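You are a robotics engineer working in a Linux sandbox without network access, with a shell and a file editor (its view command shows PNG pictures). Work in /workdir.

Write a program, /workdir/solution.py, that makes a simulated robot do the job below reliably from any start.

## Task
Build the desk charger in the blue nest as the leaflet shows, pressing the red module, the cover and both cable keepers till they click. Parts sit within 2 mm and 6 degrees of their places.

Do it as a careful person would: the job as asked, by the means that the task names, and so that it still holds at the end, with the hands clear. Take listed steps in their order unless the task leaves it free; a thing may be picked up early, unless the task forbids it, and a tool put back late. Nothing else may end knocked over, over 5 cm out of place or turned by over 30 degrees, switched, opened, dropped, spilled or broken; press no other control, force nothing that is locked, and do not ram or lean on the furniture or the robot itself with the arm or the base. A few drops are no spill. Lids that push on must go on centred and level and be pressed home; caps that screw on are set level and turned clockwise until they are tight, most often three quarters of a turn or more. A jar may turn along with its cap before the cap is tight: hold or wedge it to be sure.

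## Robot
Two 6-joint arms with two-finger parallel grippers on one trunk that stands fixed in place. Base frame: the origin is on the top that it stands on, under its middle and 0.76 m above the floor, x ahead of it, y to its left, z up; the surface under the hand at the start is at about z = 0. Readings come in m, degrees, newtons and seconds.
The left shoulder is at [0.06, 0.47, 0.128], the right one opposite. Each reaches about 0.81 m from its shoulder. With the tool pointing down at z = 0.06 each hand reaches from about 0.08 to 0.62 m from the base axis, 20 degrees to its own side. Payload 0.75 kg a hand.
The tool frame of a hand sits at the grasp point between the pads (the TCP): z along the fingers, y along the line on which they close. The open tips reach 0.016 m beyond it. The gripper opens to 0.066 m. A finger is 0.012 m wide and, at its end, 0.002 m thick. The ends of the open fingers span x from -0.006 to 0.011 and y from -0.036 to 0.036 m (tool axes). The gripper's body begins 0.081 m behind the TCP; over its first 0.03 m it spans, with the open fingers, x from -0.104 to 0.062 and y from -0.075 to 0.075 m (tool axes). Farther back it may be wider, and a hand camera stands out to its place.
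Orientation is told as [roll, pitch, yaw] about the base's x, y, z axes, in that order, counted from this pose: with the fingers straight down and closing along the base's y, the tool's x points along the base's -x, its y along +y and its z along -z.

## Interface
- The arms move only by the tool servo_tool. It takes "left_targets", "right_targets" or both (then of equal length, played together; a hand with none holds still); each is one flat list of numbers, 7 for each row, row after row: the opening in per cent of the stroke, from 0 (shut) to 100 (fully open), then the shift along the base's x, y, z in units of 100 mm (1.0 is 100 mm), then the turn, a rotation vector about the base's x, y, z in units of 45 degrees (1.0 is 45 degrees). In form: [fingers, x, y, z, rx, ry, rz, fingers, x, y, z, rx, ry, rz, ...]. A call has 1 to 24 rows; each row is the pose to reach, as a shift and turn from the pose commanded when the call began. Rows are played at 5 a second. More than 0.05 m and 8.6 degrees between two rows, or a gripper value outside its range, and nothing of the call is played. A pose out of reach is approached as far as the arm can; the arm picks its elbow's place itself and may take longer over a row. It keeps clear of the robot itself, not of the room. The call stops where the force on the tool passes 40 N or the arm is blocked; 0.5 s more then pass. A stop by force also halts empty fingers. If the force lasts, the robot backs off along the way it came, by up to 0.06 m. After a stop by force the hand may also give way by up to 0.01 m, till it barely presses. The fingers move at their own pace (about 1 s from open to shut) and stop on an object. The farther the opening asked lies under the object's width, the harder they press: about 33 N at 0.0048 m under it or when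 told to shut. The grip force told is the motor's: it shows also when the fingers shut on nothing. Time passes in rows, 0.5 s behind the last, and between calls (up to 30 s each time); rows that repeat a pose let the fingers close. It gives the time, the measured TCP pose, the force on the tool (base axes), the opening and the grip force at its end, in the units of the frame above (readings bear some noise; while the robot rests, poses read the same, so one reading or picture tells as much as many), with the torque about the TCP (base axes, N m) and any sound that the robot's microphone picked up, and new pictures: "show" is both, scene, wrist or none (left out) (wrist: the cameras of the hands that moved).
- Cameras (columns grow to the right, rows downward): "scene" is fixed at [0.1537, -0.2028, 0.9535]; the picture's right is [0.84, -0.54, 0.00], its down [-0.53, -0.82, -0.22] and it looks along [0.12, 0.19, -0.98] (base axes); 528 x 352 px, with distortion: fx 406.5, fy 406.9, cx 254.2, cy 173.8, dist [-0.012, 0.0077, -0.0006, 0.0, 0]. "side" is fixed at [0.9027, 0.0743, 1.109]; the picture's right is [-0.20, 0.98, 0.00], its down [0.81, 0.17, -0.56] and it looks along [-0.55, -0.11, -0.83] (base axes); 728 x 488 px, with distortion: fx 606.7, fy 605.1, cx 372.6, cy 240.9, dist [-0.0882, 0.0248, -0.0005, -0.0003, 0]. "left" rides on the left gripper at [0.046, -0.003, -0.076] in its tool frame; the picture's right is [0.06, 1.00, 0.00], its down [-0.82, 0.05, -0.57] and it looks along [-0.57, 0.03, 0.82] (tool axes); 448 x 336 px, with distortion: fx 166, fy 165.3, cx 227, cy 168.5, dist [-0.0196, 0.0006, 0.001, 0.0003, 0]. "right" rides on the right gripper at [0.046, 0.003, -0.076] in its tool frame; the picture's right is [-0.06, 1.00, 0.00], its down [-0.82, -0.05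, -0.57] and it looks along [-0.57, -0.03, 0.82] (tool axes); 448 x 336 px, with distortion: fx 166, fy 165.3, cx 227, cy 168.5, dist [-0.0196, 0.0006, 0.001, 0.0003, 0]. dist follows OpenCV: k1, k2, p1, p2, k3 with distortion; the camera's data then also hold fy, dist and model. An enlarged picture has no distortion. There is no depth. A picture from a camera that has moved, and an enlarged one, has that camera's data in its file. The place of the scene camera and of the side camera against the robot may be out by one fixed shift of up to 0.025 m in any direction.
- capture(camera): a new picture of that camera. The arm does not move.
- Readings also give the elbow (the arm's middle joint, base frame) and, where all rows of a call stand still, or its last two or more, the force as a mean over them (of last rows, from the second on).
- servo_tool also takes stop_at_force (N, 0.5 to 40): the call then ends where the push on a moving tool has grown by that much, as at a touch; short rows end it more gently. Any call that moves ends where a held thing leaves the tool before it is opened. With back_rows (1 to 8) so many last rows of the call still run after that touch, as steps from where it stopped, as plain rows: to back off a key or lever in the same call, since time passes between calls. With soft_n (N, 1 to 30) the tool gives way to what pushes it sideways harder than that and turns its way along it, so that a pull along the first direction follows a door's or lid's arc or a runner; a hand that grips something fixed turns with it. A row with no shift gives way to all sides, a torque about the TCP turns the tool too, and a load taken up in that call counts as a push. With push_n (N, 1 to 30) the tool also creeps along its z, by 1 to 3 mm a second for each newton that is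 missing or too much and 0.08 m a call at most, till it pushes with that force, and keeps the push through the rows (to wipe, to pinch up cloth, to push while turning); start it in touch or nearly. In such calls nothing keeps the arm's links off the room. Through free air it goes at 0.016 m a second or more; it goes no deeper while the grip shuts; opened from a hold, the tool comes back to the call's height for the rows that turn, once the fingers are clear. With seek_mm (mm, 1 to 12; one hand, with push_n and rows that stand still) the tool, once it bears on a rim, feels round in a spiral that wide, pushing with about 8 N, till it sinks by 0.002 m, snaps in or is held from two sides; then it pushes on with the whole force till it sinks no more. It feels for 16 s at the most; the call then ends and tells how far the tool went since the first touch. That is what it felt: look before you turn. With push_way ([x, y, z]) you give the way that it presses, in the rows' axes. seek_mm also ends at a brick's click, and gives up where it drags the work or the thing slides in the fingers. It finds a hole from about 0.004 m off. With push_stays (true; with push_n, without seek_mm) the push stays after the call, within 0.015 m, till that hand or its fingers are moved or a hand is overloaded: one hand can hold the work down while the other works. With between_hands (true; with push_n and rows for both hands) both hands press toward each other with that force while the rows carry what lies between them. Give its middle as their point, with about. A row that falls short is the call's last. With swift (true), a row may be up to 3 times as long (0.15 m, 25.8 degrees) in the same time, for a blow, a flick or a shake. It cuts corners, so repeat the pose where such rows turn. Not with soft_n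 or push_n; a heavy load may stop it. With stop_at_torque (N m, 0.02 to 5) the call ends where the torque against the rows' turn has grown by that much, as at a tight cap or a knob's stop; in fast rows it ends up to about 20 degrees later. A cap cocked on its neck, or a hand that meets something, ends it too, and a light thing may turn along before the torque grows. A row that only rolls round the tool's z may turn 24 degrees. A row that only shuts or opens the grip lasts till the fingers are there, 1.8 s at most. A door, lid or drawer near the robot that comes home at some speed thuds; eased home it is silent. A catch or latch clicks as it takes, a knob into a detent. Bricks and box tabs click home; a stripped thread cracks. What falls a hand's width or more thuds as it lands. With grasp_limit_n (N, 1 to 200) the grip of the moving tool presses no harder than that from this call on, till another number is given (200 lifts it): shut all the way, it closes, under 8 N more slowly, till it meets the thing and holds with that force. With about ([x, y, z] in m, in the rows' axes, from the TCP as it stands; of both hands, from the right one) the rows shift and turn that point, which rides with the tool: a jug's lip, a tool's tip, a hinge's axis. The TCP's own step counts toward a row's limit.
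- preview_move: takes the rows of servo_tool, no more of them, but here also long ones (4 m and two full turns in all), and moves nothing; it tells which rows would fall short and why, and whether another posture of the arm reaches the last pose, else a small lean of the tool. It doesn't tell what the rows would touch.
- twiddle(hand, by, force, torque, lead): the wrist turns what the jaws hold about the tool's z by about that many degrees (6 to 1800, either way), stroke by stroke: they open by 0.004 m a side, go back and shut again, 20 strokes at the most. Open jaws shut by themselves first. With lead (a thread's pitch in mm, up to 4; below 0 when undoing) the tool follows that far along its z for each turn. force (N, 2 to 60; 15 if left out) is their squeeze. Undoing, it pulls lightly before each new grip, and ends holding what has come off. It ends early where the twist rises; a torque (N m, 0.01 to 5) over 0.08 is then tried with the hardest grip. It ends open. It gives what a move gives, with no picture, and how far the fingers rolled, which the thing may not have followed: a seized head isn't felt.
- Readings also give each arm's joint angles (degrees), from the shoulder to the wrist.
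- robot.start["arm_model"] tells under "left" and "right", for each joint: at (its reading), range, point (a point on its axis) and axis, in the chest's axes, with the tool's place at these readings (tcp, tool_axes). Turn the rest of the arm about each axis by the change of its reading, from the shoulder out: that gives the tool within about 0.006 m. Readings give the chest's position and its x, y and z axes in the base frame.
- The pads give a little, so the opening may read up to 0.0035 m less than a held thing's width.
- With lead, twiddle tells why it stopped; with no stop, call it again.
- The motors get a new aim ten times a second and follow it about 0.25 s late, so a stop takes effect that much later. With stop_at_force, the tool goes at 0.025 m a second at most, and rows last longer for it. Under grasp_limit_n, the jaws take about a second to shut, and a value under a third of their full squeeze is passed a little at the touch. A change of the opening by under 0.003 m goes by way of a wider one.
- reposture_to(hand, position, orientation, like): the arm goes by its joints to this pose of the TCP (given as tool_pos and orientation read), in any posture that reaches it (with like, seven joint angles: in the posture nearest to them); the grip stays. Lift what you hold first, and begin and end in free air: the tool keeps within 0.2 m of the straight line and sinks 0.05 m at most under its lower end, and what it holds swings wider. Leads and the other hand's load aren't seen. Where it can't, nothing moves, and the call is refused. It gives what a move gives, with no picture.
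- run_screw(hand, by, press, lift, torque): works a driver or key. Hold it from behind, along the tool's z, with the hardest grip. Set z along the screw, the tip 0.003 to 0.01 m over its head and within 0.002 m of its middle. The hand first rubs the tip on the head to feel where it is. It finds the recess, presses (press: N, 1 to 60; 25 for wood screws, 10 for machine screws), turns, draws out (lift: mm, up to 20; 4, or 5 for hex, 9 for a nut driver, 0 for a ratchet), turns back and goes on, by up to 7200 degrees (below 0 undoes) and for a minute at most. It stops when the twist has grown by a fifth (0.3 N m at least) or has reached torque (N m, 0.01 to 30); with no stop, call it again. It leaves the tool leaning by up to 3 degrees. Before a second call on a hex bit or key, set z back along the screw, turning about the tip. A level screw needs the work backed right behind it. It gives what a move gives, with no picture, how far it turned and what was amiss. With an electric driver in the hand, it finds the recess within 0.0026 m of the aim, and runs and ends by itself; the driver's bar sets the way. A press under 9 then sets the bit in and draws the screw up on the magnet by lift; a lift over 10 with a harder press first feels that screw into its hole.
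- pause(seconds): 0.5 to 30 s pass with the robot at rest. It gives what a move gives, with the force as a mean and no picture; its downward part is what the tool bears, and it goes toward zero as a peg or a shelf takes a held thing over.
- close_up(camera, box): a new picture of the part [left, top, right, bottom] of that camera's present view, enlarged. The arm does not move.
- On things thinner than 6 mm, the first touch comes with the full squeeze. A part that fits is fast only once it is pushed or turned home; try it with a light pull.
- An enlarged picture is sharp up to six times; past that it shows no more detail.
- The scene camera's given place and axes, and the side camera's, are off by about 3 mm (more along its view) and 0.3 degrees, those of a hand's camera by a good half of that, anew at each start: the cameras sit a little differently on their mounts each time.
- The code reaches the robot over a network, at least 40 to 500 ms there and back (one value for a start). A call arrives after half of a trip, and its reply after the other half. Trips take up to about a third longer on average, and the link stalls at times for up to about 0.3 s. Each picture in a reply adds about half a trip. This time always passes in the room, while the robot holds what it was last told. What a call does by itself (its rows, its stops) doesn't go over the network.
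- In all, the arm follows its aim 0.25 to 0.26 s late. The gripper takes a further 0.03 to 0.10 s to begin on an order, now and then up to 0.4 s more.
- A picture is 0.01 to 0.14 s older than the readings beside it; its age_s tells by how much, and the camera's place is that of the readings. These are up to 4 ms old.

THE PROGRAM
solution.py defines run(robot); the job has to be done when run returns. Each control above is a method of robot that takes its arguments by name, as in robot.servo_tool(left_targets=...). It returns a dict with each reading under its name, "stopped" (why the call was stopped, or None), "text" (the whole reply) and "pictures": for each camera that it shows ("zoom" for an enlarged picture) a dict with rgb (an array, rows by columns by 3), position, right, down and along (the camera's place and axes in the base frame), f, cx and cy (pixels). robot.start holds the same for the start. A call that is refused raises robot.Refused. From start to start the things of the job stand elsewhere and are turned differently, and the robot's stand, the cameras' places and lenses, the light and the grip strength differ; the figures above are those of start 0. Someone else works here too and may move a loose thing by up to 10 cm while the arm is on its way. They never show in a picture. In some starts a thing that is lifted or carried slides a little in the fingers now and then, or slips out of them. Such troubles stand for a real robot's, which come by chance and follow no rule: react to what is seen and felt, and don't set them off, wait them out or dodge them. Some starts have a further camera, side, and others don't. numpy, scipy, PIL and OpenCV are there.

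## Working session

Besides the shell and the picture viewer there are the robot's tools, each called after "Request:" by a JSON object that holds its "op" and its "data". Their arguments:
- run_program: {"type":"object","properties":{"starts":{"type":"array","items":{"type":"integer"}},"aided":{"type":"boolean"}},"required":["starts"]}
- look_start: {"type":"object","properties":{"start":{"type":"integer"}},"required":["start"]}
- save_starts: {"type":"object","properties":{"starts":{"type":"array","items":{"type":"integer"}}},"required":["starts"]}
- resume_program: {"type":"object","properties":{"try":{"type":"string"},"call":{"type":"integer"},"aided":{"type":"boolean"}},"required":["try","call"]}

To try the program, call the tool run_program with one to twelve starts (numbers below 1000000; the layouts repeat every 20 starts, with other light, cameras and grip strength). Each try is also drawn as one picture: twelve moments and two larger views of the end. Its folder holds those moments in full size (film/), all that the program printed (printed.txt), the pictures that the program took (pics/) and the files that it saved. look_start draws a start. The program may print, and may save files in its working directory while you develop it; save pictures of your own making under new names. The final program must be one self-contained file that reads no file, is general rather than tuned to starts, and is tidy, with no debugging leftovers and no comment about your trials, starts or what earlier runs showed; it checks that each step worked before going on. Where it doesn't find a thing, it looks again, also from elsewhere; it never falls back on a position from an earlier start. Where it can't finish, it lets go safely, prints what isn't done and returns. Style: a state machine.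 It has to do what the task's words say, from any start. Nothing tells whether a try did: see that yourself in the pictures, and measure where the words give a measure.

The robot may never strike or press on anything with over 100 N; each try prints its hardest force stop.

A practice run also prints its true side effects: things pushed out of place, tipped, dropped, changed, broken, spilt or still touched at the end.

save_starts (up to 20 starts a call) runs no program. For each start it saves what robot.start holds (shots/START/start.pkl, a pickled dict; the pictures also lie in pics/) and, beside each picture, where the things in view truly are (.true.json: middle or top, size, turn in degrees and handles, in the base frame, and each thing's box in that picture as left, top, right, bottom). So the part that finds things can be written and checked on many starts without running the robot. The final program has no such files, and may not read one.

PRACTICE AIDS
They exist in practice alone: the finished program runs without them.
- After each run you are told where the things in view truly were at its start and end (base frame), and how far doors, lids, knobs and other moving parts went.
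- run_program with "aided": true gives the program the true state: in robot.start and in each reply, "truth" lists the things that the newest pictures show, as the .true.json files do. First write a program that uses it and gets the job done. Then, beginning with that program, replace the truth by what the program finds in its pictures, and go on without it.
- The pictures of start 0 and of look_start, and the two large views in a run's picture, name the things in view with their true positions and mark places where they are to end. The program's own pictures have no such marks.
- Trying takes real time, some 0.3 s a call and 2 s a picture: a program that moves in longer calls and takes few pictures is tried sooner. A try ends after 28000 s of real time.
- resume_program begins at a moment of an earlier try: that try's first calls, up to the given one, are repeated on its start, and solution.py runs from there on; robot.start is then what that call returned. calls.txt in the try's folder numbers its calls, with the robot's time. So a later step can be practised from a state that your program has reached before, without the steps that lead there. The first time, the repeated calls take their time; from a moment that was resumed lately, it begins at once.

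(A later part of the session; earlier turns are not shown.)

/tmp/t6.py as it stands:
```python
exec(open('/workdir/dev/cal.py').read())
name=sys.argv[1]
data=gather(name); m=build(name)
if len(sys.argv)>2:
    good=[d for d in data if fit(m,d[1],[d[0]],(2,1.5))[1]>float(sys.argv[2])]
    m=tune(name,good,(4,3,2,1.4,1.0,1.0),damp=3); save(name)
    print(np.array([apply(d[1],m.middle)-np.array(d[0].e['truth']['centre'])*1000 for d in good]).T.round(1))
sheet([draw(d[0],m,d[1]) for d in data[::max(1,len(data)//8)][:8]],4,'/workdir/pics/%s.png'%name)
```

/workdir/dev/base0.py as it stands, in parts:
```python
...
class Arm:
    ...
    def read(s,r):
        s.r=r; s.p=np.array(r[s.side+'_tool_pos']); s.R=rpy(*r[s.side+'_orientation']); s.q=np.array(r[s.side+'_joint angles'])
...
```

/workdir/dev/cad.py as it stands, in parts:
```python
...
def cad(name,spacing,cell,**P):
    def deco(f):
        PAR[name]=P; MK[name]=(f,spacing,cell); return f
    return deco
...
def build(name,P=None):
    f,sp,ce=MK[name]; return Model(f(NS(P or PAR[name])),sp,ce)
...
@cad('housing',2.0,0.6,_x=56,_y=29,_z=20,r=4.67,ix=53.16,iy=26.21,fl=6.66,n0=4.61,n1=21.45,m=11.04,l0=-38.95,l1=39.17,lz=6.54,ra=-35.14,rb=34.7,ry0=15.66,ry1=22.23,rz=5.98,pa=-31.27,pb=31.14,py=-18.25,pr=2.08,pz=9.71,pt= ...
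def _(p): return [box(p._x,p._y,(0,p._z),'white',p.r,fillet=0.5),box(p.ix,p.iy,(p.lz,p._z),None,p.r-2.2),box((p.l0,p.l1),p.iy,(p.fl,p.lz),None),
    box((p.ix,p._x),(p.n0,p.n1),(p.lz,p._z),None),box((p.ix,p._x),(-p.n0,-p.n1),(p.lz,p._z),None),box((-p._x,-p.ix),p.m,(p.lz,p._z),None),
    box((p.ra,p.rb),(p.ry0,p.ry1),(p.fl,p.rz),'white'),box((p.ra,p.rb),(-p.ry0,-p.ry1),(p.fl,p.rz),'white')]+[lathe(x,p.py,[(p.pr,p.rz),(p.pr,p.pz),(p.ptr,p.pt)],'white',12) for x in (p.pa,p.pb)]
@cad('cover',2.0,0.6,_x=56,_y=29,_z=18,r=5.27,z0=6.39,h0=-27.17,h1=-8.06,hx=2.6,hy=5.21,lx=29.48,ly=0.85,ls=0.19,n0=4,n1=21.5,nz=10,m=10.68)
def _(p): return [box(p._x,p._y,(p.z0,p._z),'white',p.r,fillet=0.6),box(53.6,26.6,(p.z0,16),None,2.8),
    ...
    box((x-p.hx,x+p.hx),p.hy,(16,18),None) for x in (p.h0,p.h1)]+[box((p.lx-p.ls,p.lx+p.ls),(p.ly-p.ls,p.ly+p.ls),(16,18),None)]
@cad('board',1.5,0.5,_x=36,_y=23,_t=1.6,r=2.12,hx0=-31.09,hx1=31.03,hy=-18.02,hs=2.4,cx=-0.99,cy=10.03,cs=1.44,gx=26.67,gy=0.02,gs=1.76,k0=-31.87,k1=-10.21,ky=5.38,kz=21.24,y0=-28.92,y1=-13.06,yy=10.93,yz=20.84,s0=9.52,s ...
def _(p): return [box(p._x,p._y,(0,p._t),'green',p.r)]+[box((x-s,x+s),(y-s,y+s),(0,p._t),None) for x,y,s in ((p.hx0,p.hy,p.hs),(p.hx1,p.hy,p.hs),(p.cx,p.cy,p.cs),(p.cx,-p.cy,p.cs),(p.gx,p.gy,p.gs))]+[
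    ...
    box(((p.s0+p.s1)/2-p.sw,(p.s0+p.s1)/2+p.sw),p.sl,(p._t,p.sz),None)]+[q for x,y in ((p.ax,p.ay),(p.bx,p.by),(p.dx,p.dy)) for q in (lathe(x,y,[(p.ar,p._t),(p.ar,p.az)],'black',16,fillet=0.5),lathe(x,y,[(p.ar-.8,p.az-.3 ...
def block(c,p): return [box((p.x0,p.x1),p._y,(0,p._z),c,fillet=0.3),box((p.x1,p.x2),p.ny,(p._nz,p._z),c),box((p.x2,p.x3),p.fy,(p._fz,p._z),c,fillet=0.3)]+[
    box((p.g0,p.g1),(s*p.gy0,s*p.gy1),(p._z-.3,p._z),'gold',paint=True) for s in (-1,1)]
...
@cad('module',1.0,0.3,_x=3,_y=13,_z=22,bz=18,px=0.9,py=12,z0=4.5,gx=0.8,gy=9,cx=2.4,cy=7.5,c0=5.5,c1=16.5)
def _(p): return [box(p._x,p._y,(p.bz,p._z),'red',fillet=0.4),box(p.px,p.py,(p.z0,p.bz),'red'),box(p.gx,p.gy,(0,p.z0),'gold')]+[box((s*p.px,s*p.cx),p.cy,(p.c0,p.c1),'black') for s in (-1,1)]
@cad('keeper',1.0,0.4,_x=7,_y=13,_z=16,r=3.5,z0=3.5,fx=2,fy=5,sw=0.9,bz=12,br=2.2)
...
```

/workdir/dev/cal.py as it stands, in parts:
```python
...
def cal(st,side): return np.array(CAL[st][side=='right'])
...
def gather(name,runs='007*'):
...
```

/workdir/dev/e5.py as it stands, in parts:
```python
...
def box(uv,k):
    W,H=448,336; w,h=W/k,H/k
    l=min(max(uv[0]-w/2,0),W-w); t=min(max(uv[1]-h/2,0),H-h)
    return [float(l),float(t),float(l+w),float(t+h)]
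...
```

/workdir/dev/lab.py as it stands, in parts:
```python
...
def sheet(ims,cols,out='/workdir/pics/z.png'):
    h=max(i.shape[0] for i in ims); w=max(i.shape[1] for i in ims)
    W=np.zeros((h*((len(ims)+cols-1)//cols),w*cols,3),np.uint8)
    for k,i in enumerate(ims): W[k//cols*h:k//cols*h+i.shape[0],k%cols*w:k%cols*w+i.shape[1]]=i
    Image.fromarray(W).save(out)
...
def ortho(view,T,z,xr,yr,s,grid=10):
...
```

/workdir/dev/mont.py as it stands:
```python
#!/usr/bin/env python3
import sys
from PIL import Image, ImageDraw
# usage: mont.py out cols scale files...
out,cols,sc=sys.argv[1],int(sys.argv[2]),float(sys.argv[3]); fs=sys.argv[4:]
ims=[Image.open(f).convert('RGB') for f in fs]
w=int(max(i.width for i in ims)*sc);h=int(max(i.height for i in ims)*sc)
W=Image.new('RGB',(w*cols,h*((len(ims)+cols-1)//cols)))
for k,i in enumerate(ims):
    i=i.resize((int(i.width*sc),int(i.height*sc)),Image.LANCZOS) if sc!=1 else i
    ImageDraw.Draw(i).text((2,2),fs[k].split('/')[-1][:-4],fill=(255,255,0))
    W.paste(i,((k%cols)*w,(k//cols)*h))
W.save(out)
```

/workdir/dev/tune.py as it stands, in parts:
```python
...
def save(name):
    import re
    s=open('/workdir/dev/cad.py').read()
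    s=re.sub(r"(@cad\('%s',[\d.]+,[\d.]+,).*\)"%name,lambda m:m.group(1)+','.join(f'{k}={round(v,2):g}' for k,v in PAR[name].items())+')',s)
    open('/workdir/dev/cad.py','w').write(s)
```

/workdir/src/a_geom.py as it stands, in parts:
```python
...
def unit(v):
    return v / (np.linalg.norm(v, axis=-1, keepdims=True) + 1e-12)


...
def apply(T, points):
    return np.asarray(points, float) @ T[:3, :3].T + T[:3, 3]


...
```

View /workdir/pics/z.png

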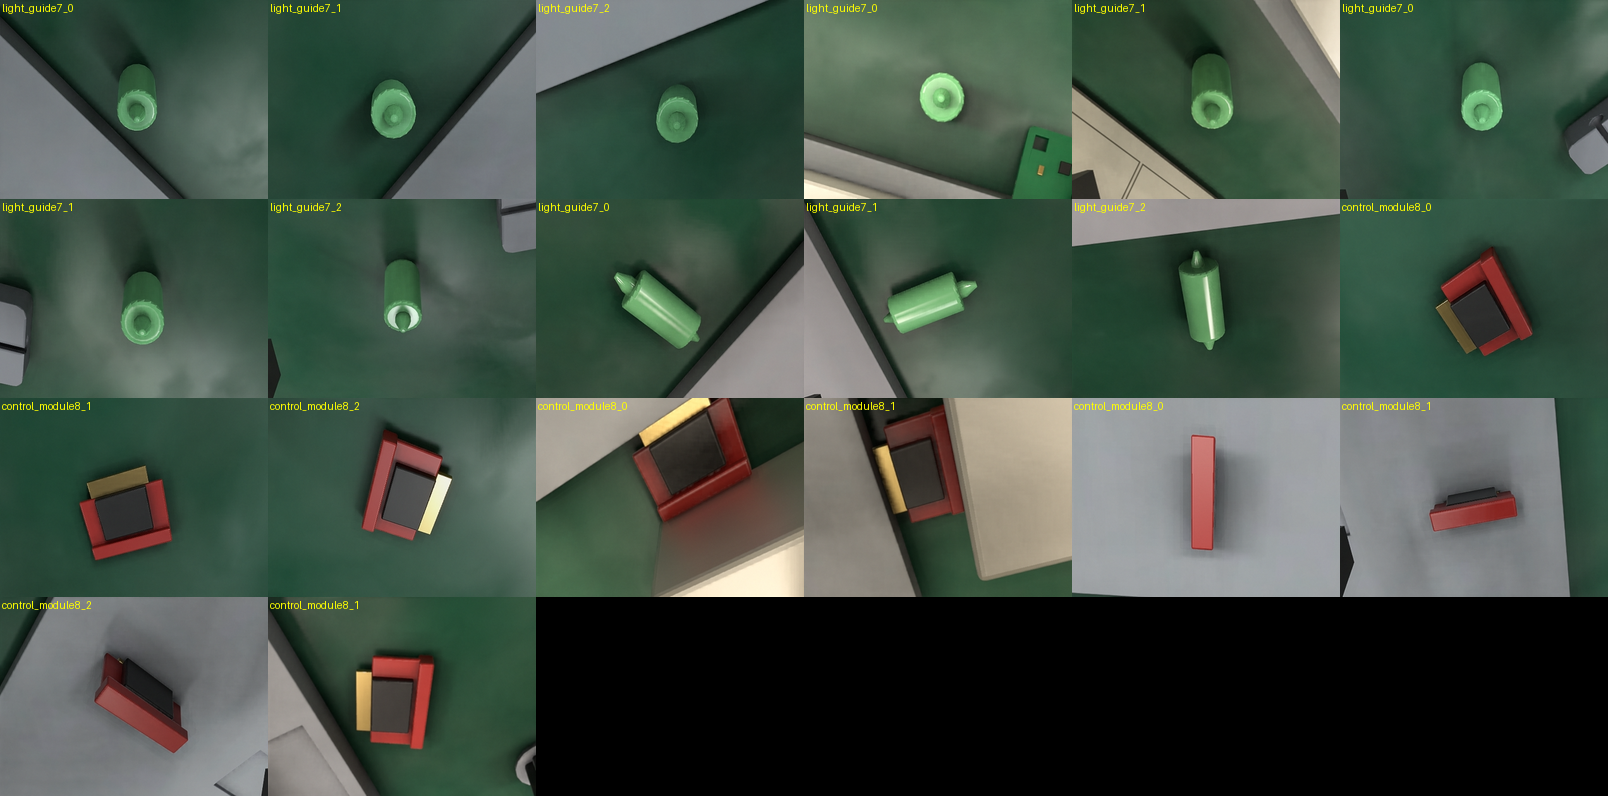

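View /workdir/pics/z2.png

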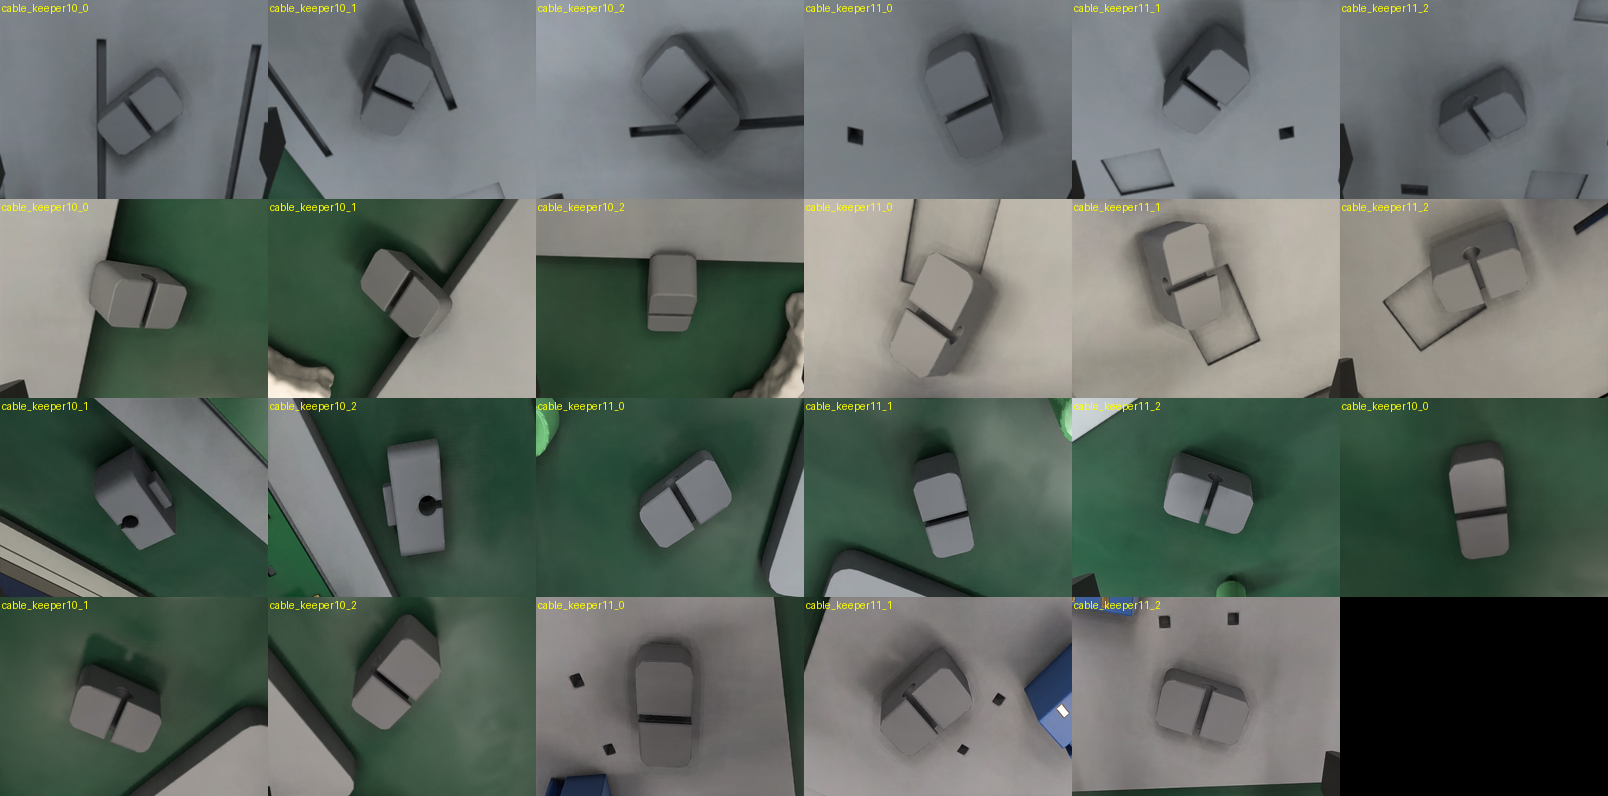

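View /workdir/pics/port.png

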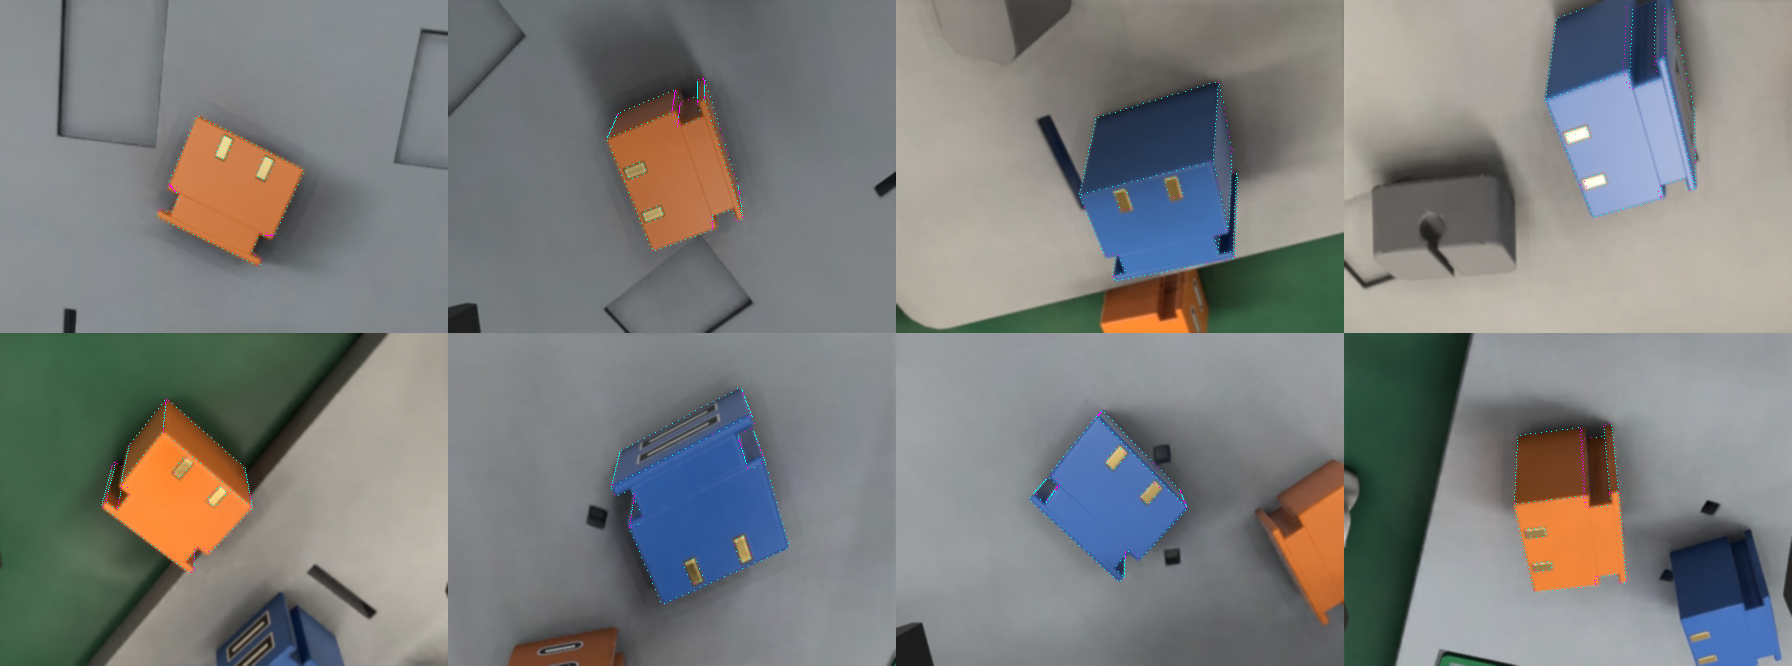

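```bash
cd /workdir; export OMP_NUM_THREADS=1 OPENBLAS_NUM_THREADS=1; cp dev/cad.py dev/cad_bak1.py; for n in port inlet cooler guide module keeper; do python /tmp/t6.py $n 0.3 2>&1 | cut -c1-1500; done; python dev/mont.py pics/z.png 1 1 pics/cooler.png pics/guide.png;  python dev/mont.py pics/z2.png 1 1 pics/module.png pics/keeper.png
```

```text
0 orange_port_block5_0 0 0.72 [-1.3  1.6 -0.5] 0 1.7 | 0 orange_port_block5_1 0 0.73 [-0.5  1.4 -0.3] 0 0.5 | 0 orange_port_block5_2 0 0.63 [-0.1  2.3 -1.2] 0 0.3 | 0 blue_port_block4_1 90 0.59 [-0.1  4.9  0.1] 264 89.9 | 14 blue_port_block4_0 0 0.71 [ 0.8  2.9 -0.6] 0 0.3 | 14 blue_port_block4_1 0 0.65 [ 0.4  2.2 -0.7] 0 0.7 | 14 blue_port_block4_2 0 0.62 [ 0.   1.9 -0.8] 1 1.0 | 14 orange_port_block5_0 0 0.72 [0.7 1.9 1.4] 360 0.5 | 14 orange_port_block5_1 0 0.70 [-0.1  1.2  1.1] 360 0.4 | 14 orange_port_block5_2 0 0.70 [0.  0.8 1.4] 0 0.4 | 3 blue_port_block4_0 0 0.65 [-0.6  0.5  1.9] 360 0.3 | 3 blue_port_block4_1 0 0.61 [-1.5  0.5  1.3] 360 0.3 | 3 blue_port_block4_2 0 0.71 [-1.5 -0.1  1. ] 360 0.2 | 3 orange_port_block5_0 0 0.61 [-1.2 -1.3  1.7] 360 0.4 | 3 orange_port_block5_1 0 0.61 [-2.3 -0.3  1.4] 360 0.6 | 3 orange_port_block5_2 0 0.64 [-0.7 -0.3  1.3] 360 0.3 | 8 blue_port_block4_0 0 0.67 [-0.1  1.5  1.8] 0 1.5 | 8 blue_port_block4_1 0 0.60 [0.1 1.4 1.8] 1 0.3 | 8 blue_port_block4_2 0 0.67 [0.3 1.3 2.5] 1 0.8 | 8 orange_port_block5_1 0 0.71 [0.  1.7 2.9] 1 0.7 | 
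port support [0.87 0.81 0.74 0.62 0.76 0.81 0.69 0.87 0.8  0.8  0.78 0.75 0.81 0.71 0.78 0.76 0.79 0.74 0.78 0.77]
x0=-9.17,x1=3.80,x2=7.56,x3=8.92,_y=10.50,ny=8.13,fy=10.52,_z=21.00,_nz=0.00,_fz=0.00,g0=-8.31,g1=-4.59,gy0=3.18,gy1=4.94
sd x0:0.45 x1:0.45 x2:0.45 x3:0.45 ny:0.03 fy:0.03 g0:0.45 g1:0.45 gy0:0.03 gy1:0.03
[[-1.  -0.2  0.1  0.1  0.3  0.5  0.2  0.8  0.2 -0.2 -0.4 -1.1 -1.6 -1.8 -1.7 -0.9 -0.4  0.5  0.3  0.3]
 [ 1.6  1.3  2.5  5.1  3.1  2.2  2.3  2.   0.8  0.9  0.2  0.7  0.  -1.  -0.1 -0.8  1.5  1.6  1.   1.9]
 [-2.  -1.4 -2.4 -0.4 -1.3 -1.8 -1.5  0.1 -0.1  0.2  0.9  0.3 -0.2  0.3  0.6  0.6 -0.1  0.9  1.   2.6]]
0 mains_inlet3_0 0 0.46 [-0.2  0.8  0.1] 360 0.7 | 0 mains_inlet3_1 0 0.55 [0.  0.8 0.8] 1 1.8 | 0 mains_inlet3_2 0 0.45 [-1.   0.4 -3.3] 0 0.6 | 14 mains_inlet3_0 0 0.45 [ 0.2  2.1 -2.6] 359 0.1 | 14 mains_inlet3_1 0 0.44 [-0.5  0.9  0.3] 360 0.4 | 14 mains_inlet3_2 0 0.51 [-0.2  1.4  0.3] 360 0.8 | 3 mains_inlet3_0 0 0.50 [-0.2 -1.3  4.4] 0 1.1 | 3 mains_inlet3_1 0 0.45 [-0.3 -0.6  2.8] 0 0.7 | 3 mains_inlet3_2 0 0.49 [-0.2 -1.3  2.6] 0 1.5 | 8 mains_inlet3_0 0 0.56 [-0.7  2.3  2.5] 0 1.0 | 8 mains_inlet3_1 0 0.43 [-1.3  2.2  2.7] 360 0.7 | 8 mains_inlet3_2 0 0.62 [-1.1  1.7  2.1] 0 2.0 | 
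inlet support [0.59 0.62 0.59 0.54 0.56 0.61 0.59 0.52 0.57 0.65 0.59 0.69]
x0=-9.25,x1=4.46,x2=8.73,x3=8.56,_y=13.00,ny=12.95,fy=13.31,_z=21.00,_nz=0.00,_fz=0.00,g0=-9.20,g1=-3.94,gy0=2.86,gy1=5.26
sd x0:0.46 x1:0.56 x2:0.46 x3:0.47 ny:0.04 fy:0.06 g0:0.47 g1:0.47 gy0:0.38 gy1:0.29
[[ 0.5  0.3 -1.2  0.2 -0.4 -0.4 -0.4  0.4 -0.3 -0.5 -1.  -1.1]
 [ 2.   0.4  0.3  2.1  1.   1.4 -1.3 -0.8 -0.9  2.5  2.1  1.8]
 [-2.3 -0.4 -4.1 -3.5  0.5 -0.3  3.9  1.6  1.7  3.   2.2  2.5]]
0 cooling_block6_0 0 0.63 [ 0.5  2.5 -1.3] 1 0.6 | 0 cooling_block6_1 0 0.63 [0.7 3.6 0.2] 0 0.1 | 0 cooling_block6_2 0 0.63 [-0.2  3.5 -1. ] 0 0.7 | 14 cooling_block6_1 53 0.33 [ 0.1  3.3 -2.2] 329 83.9 | 14 cooling_block6_2 53 0.37 [ 2.2  2.2 -7.1] 272 87.0 | 3 cooling_block6_1 90 0.69 [ 3.3 -0.9  3.9] 74 90.1 | 8 cooling_block6_1 90 0.64 [ 2.6  1.3 -2.9] 275 91.3 | 8 cooling_block6_2 90 0.80 [1.2 0.2 0.5] 314 90.6 | 
cooler support [0.69 0.66 0.71 0.36 0.41 0.72 0.63 0.81]
_x=5.00,_y=15.00,z0=4.02,_z=26.00,sp=1.36,ft=1.47,py=9.83,pr=0.89,pz=2.33,pt=0.06
sd z0:0.13 sp:0.04 ft:0.03 py:0.08 pr:0.14 pz:0.74 pt:0.27
[[ 0.5  0.7 -0.2  0.6  1.3  3.2  2.6  1.1]
 [ 2.6  3.6  3.5  3.8  2.9 -0.8  1.3  0.3]
 [-1.1  0.2 -1.  -2.1 -8.4  4.  -2.7  0.7]]
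0 light_guide7_0 2 0.68 [0.3 1.5 0.3] 360 2.0 | 0 light_guide7_1 2 0.77 [ 0.4  1.  -0.1] 1 1.9 | 0 light_guide7_2 2 0.74 [-0.   1.2  0.4] 0 2.1 | 14 light_guide7_0 2 0.76 [-1.4  0.2  0.9] 360 1.8 | 14 light_guide7_1 2 0.67 [-1.  -0.4  1.2] 359 1.6 | 3 light_guide7_0 2 0.76 [-1.   0.4  2.2] 2 2.1 | 3 light_guide7_1 2 0.64 [-1.8  0.1  1.3] 2 1.8 | 3 light_guide7_2 2 0.71 [-1.1 -0.4  1.3] 360 1.6 | 8 light_guide7_0 90 0.76 [-0.4  1.1  3.1] 273 91.3 | 8 light_guide7_1 90 0.75 [-0.3  0.4  2.6] 179 93.0 | 8 light_guide7_2 90 0.73 [0.6 0.8 2.3] 265 88.3 | 
guide support [0.69 0.78 0.75 0.77 0.7  0.8  0.66 0.71 0.81 0.75 0.76]
_r=6.00,z0=3.80,z1=26.04,b0=0.65,b1=1.82,bz=2.73,t0=0.85,t1=2.51,tz=27.57,_z=32.00
sd z0:0.13 z1:0.10 b0:0.18 b1:0.21 bz:0.64 t0:0.05 t1:0.04 tz:0.27
[[ 0.4  0.4 -0.  -1.3 -0.9 -1.  -1.7 -0.8 -0.4 -0.2  0.4]
 [ 1.7  1.   1.2  0.2 -0.4  0.5  0.2 -0.2  1.1  0.6  0.8]
 [-0.2  0.1  0.5  0.9  1.1  2.4  0.9  1.8  2.8  2.   2. ]]
0 control_module8_0 90 0.54 [-0.9  1.  -1.4] 268 90.6 | 0 control_module8_1 90 0.61 [-0.1 -1.4 -3.3] 180 74.7 | 0 control_module8_2 90 0.58 [ 1.9  2.6 -4.7] 93 91.1 | 14 control_module8_0 90 0.60 [0.1 1.  4.1] 215 89.4 | 14 control_module8_1 90 0.54 [-0.3  2.3  2.4] 228 83.8 | 3 control_module8_0 0 0.82 [-1.1  0.3 -0.5] 0 1.5 | 3 control_module8_1 0 0.77 [-1.2  0.   2. ] 1 2.5 | 3 control_module8_2 0 0.58 [ 0.3 -0.1  1.4] 1 2.1 | 8 control_module8_1 90 0.64 [-1.4  3.5  1.9] 337 85.7 | 
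module support [0.76 0.74 0.75 0.55 0.61 0.77 0.8  0.72 0.71]
_x=3.00,_y=13.00,_z=22.00,bz=18.48,px=0.01,py=13.13,z0=4.65,gx=-0.04,gy=9.15,cx=2.34,cy=7.99,c0=4.63,c1=16.70
sd bz:1.15 px:0.10 py:0.05 z0:0.07 gx:0.16 gy:0.07 cx:0.07 cy:0.04 c0:0.05 c1:0.04
[[-1.3  0.5  2.3  0.4  1.  -1.  -1.  -0.3 -1.1]
 [ 0.9 -0.8  2.7  2.   1.8  0.4  0.2  0.7  3.3]
 [-2.1 -1.9 -4.5  0.2 -2.2 -0.8  1.6  2.1  1.9]]
0 cable_keeper10_0 0 0.69 [-1.   4.7 -0. ] 0 0.5 | 0 cable_keeper10_1 0 0.61 [-0.6  4.1  0.8] 360 0.1 | 0 cable_keeper10_2 0 0.59 [-1.5  4.  -0.1] 360 0.3 | 0 cable_keeper11_0 0 0.58 [-0.5  3.5  0.2] 360 0.5 | 0 cable_keeper11_1 0 0.63 [-0.9  2.4  1.4] 0 0.4 | 0 cable_keeper11_2 0 0.55 [-1.2  4.2  0.3] 0 1.6 | 14 cable_keeper11_0 28 0.57 [-0.3  2.1  0.6] 0 28.1 | 14 cable_keeper11_1 28 0.63 [-0.3  2.3  0.6] 0 27.8 | 14 cable_keeper11_2 28 0.57 [ 0.4  3.  -0.3] 0 26.7 | 14 cable_keeper10_0 32 0.81 [1.6 1.7 3.7] 359 31.4 | 14 cable_keeper10_1 32 0.78 [0.4 0.9 2.9] 360 32.1 | 14 cable_keeper10_2 32 0.81 [0.4 2.1 2.3] 359 32.2 | 3 cable_keeper10_1 90 0.55 [-3.7 -1.5  2.9] 188 85.7 | 3 cable_keeper10_2 90 0.61 [-1.4 -0.7  4. ] 336 86.2 | 3 cable_keeper11_0 0 0.80 [-0.9 -0.1  2.4] 0 0.0 | 3 cable_keeper11_1 0 0.73 [-2.3 -1.   2.7] 359 1.7 | 3 cable_keeper11_2 0 0.79 [-0.2 -2.   2.5] 0 1.0 | 8 cable_keeper10_0 0 0.79 [-0.7  1.6  3.7] 360 0.1 | 8 cable_keeper10_1 0 0.72 [-2.4  2.8  4. ] 360 0.6 | 8 cable_keeper10_2 0 0.75 [-2.3  0.1  3.9] 0 0.2 | 8 cable_keeper11_0 0 0.60 [1.3 0.7 3.8] 360 0.8 | 8 cable_keeper11_1 0 0.63 [-0.3  0.4  3.6] 0 0.3 | 8 cable_keeper11_2 0 0.70 [0.4 1.4 3.7] 0 0.8 | 
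keeper support [0.71 0.63 0.62 0.62 0.66 0.58 0.63 0.67 0.63 0.81 0.82 0.77 0.72 0.87 0.86 0.79 0.86 0.87 0.79 0.79 0.67 0.67 0.73]
_x=7.00,_y=13.00,_z=16.00,r=3.04,z0=2.91,fx=2.27,fy=4.98,sw=0.96,bz=12.03,br=2.52
sd r:0.06 z0:0.06 fx:0.16 fy:0.10 sw:0.01 bz:0.08 br:0.05
[[-0.9 -0.4 -1.7 -0.9 -0.8 -1.  -0.5 -0.   0.5  1.1  0.8  0.7 -3.2 -1.6 -0.8 -1.8 -0.7 -1.1 -2.  -1.9  0.9 -0.   0.5]
 [ 4.5  4.5  4.   3.4  3.   3.4  2.3  2.4  3.3  1.5  1.1  0.3 -0.9 -1.2 -0.3 -0.7 -1.6  1.5  2.2  0.7  0.9  0.6  1. ]
 [-0.6 -0.1 -0.8 -0.7  0.6 -0.7 -0.3 -0.4 -1.3  2.2  1.8 -0.3  1.9  1.4  1.6  1.7  1.5  3.   3.1  2.9  3.   3.   2.8]]
```

View /workdir/pics/z.png

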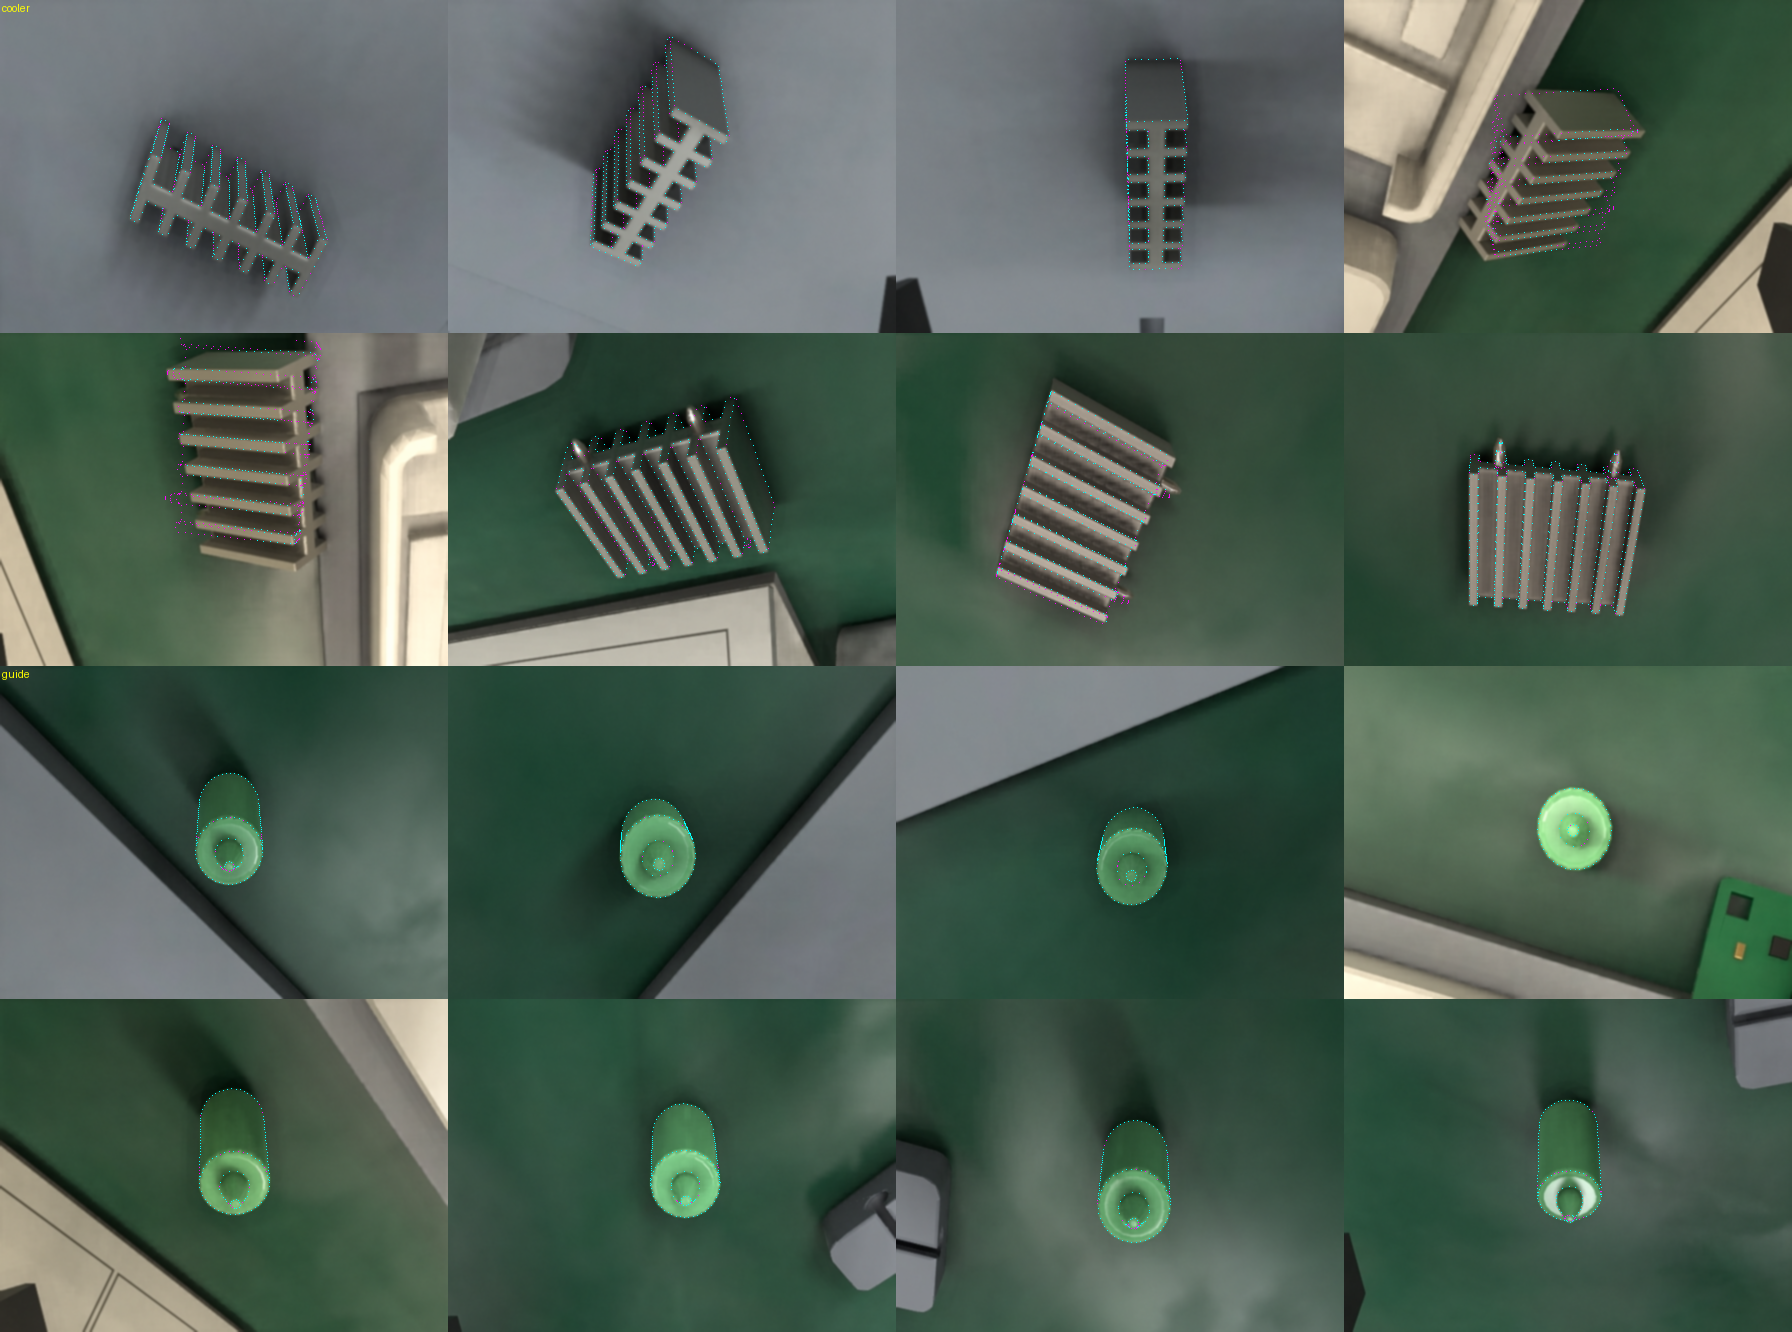

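View /workdir/pics/z2.png

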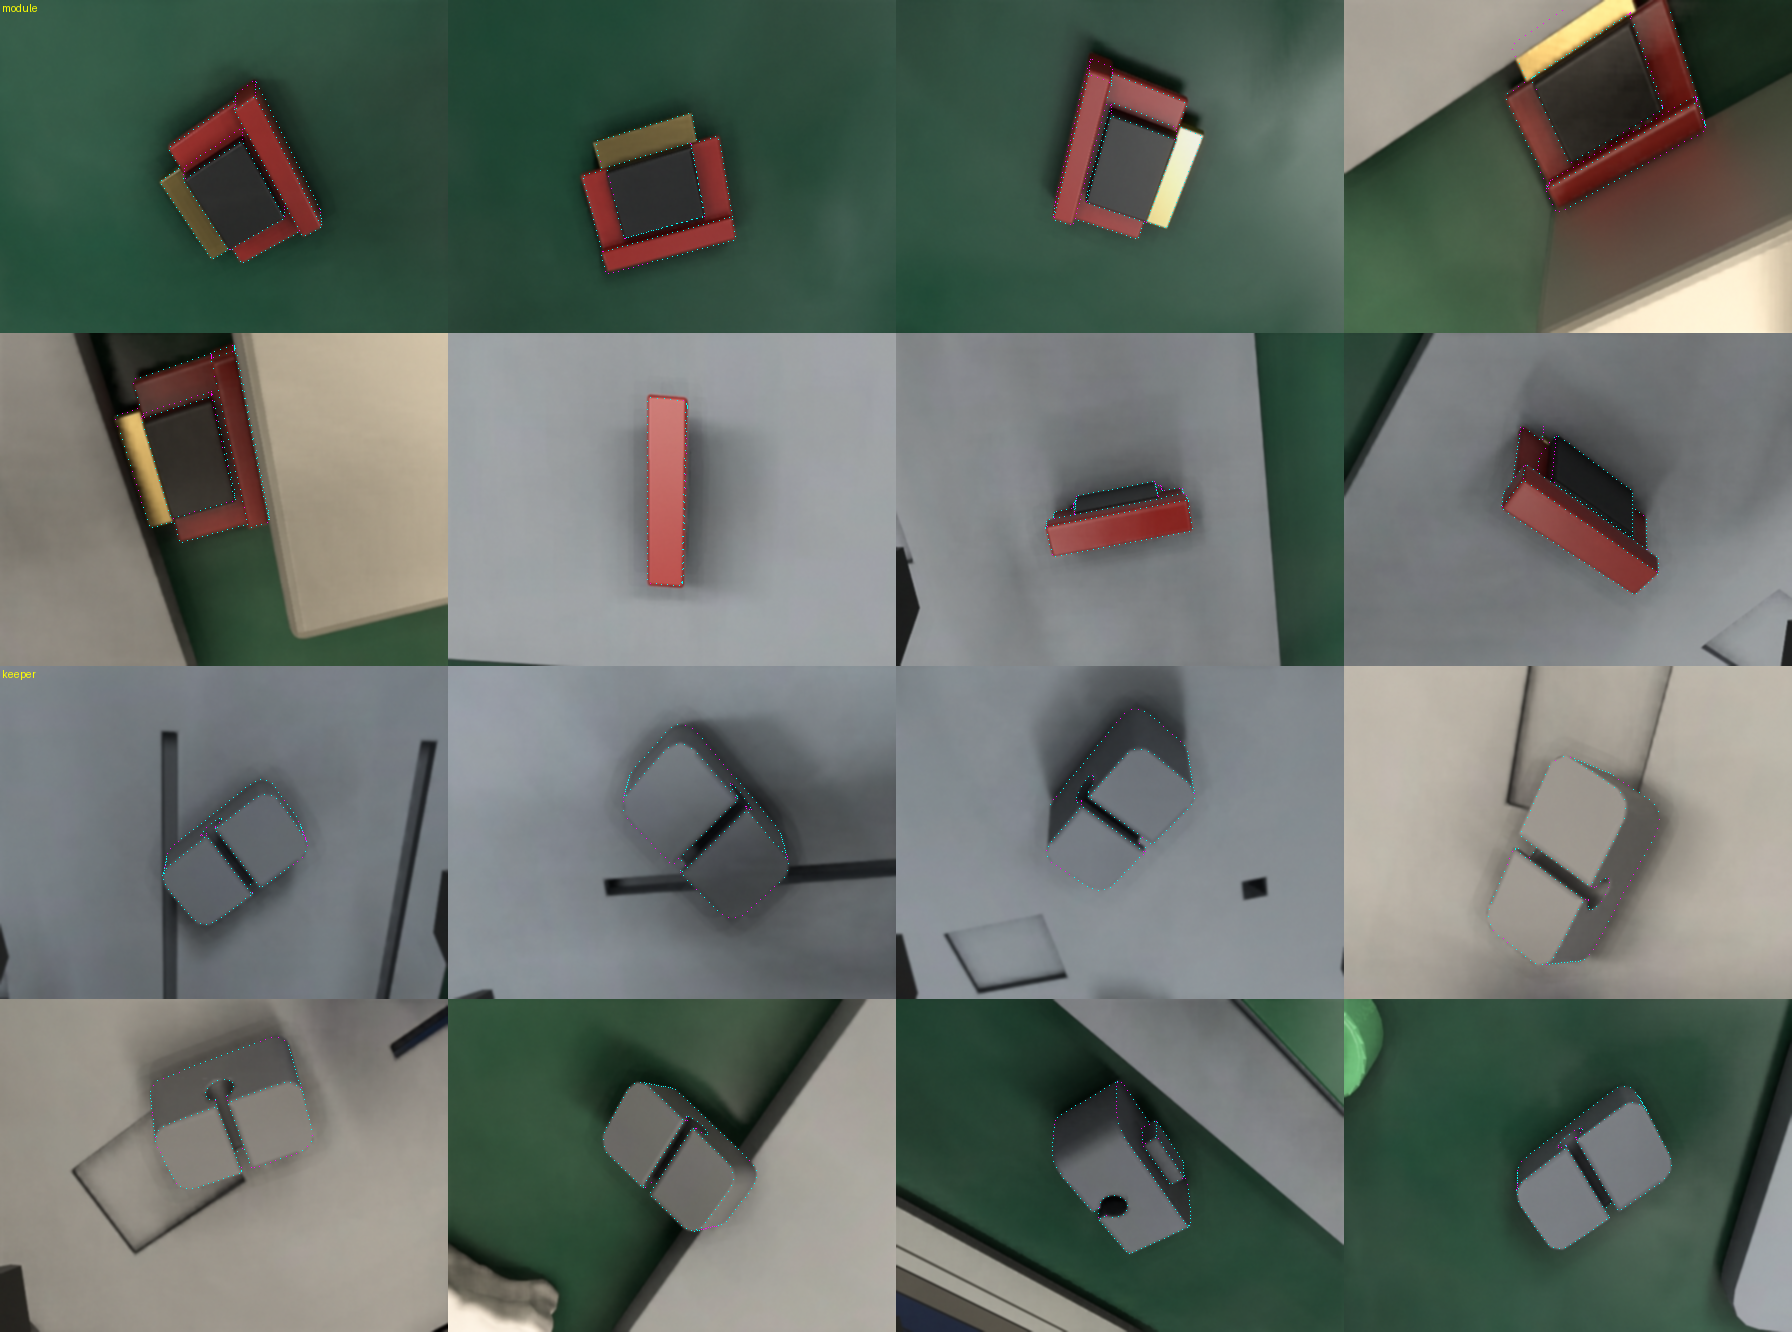

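```bash
cd /workdir; export OMP_NUM_THREADS=1 OPENBLAS_NUM_THREADS=1; python - <<'E'
import re
s=open('dev/cad.py').read()
def setp(name,txt):
    global s
    s=re.sub(r"(@cad\('%s',[\d.]+,[\d.]+,).*\)"%name,lambda m:m.group(1)+txt+')',s)
setp('port','_x0=-9,x1=3.9,x2=7.65,x3=9,_y=10.5,ny=8.15,_z=21,g0=-8.2,g1=-4.5,gy0=3.15,gy1=4.95')
setp('inlet','_x0=-9,x1=3.9,x2=7.65,x3=9,_y=13,ny=10.65,_z=21,g0=-8.2,g1=-4.5,gy0=3.15,gy1=4.95')
s=s.replace("[box((p.x0,p.x1),p._y,(0,p._z),c,fillet=0.3),box((p.x1,p.x2),p.ny,(p._nz,p._z),c),box((p.x2,p.x3),p.fy,(p._fz,p._z),c,fillet=0.3)]","[box((p._x0,p.x1),p._y,(0,p._z),c,fillet=0.3),box((p.x1,p.x2),p.ny,(0,p._z),c),box((p.x2,p.x3),p._y,(0,p._z),c,fillet=0.3)]")
setp('module','bx=2.6,_y=13,_z=22,bz=18,px=1.0,py=13,z0=4.5,gx=1.0,gy=9,cx=2.8,cy=8,c0=5,c1=16.5')
s=s.replace("[box(p._x,p._y,(p.bz,p._z),'red'","[box(p.bx,p._y,(p.bz,p._z),'red'")
s=s.replace('gx=26.67,gy=0.02,gs=1.76','gx=27,gy=4.5,gs=2.3').replace('fl=6.66','_fl=2.5').replace('(p.fl,p.lz)','(p._fl,p.lz)').replace('(p.fl,p.rz)','(p._fl,p.rz)')
s=s.replace('h0=-27.17','h0=-31.5').replace('lx=29.48,ly=0.85,ls=0.19','lx=27,ly=4.5,ls=3')
open('dev/cad.py','w').write(s)
E
cat > /tmp/t7.py <<'E'
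exec(open('/workdir/dev/cal.py').read())
name=sys.argv[1]; z=float(sys.argv[2]); xr,yr,s=[int(a) for a in sys.argv[3:6]]
data=gather(name); m=build(name)
data=sorted(data,key=lambda d:unit(apply(inv(d[1]),d[0].camera[:3,3]))[2])[::-1]
sheet([ortho(d[0],d[1],z,xr,yr,s,5) for d in data[:4]],2)
E
python /tmp/t7.py board 1.6 40 26 11 | tail -1 | cut -c1-100; cp pics/z.png pics/z2.png; python /tmp/t7.py cover 18 58 31 8 | tail -1| cut -c1-100
```

```text
0 main_board2_0 19 0.67 [ 0.3  5.3 -1.1] 0 18.2 | 0 main_board2_1 19 0.57 [ 1.   5.3 -0.5] 0 18.2 | 
0 top_cover9_0 10 0.85 [1.  1.8 3.2] 360 10.0 | 0 top_cover9_1 10 0.89 [1.7 2.2 3.2] 360 10.3 | 0 to
```

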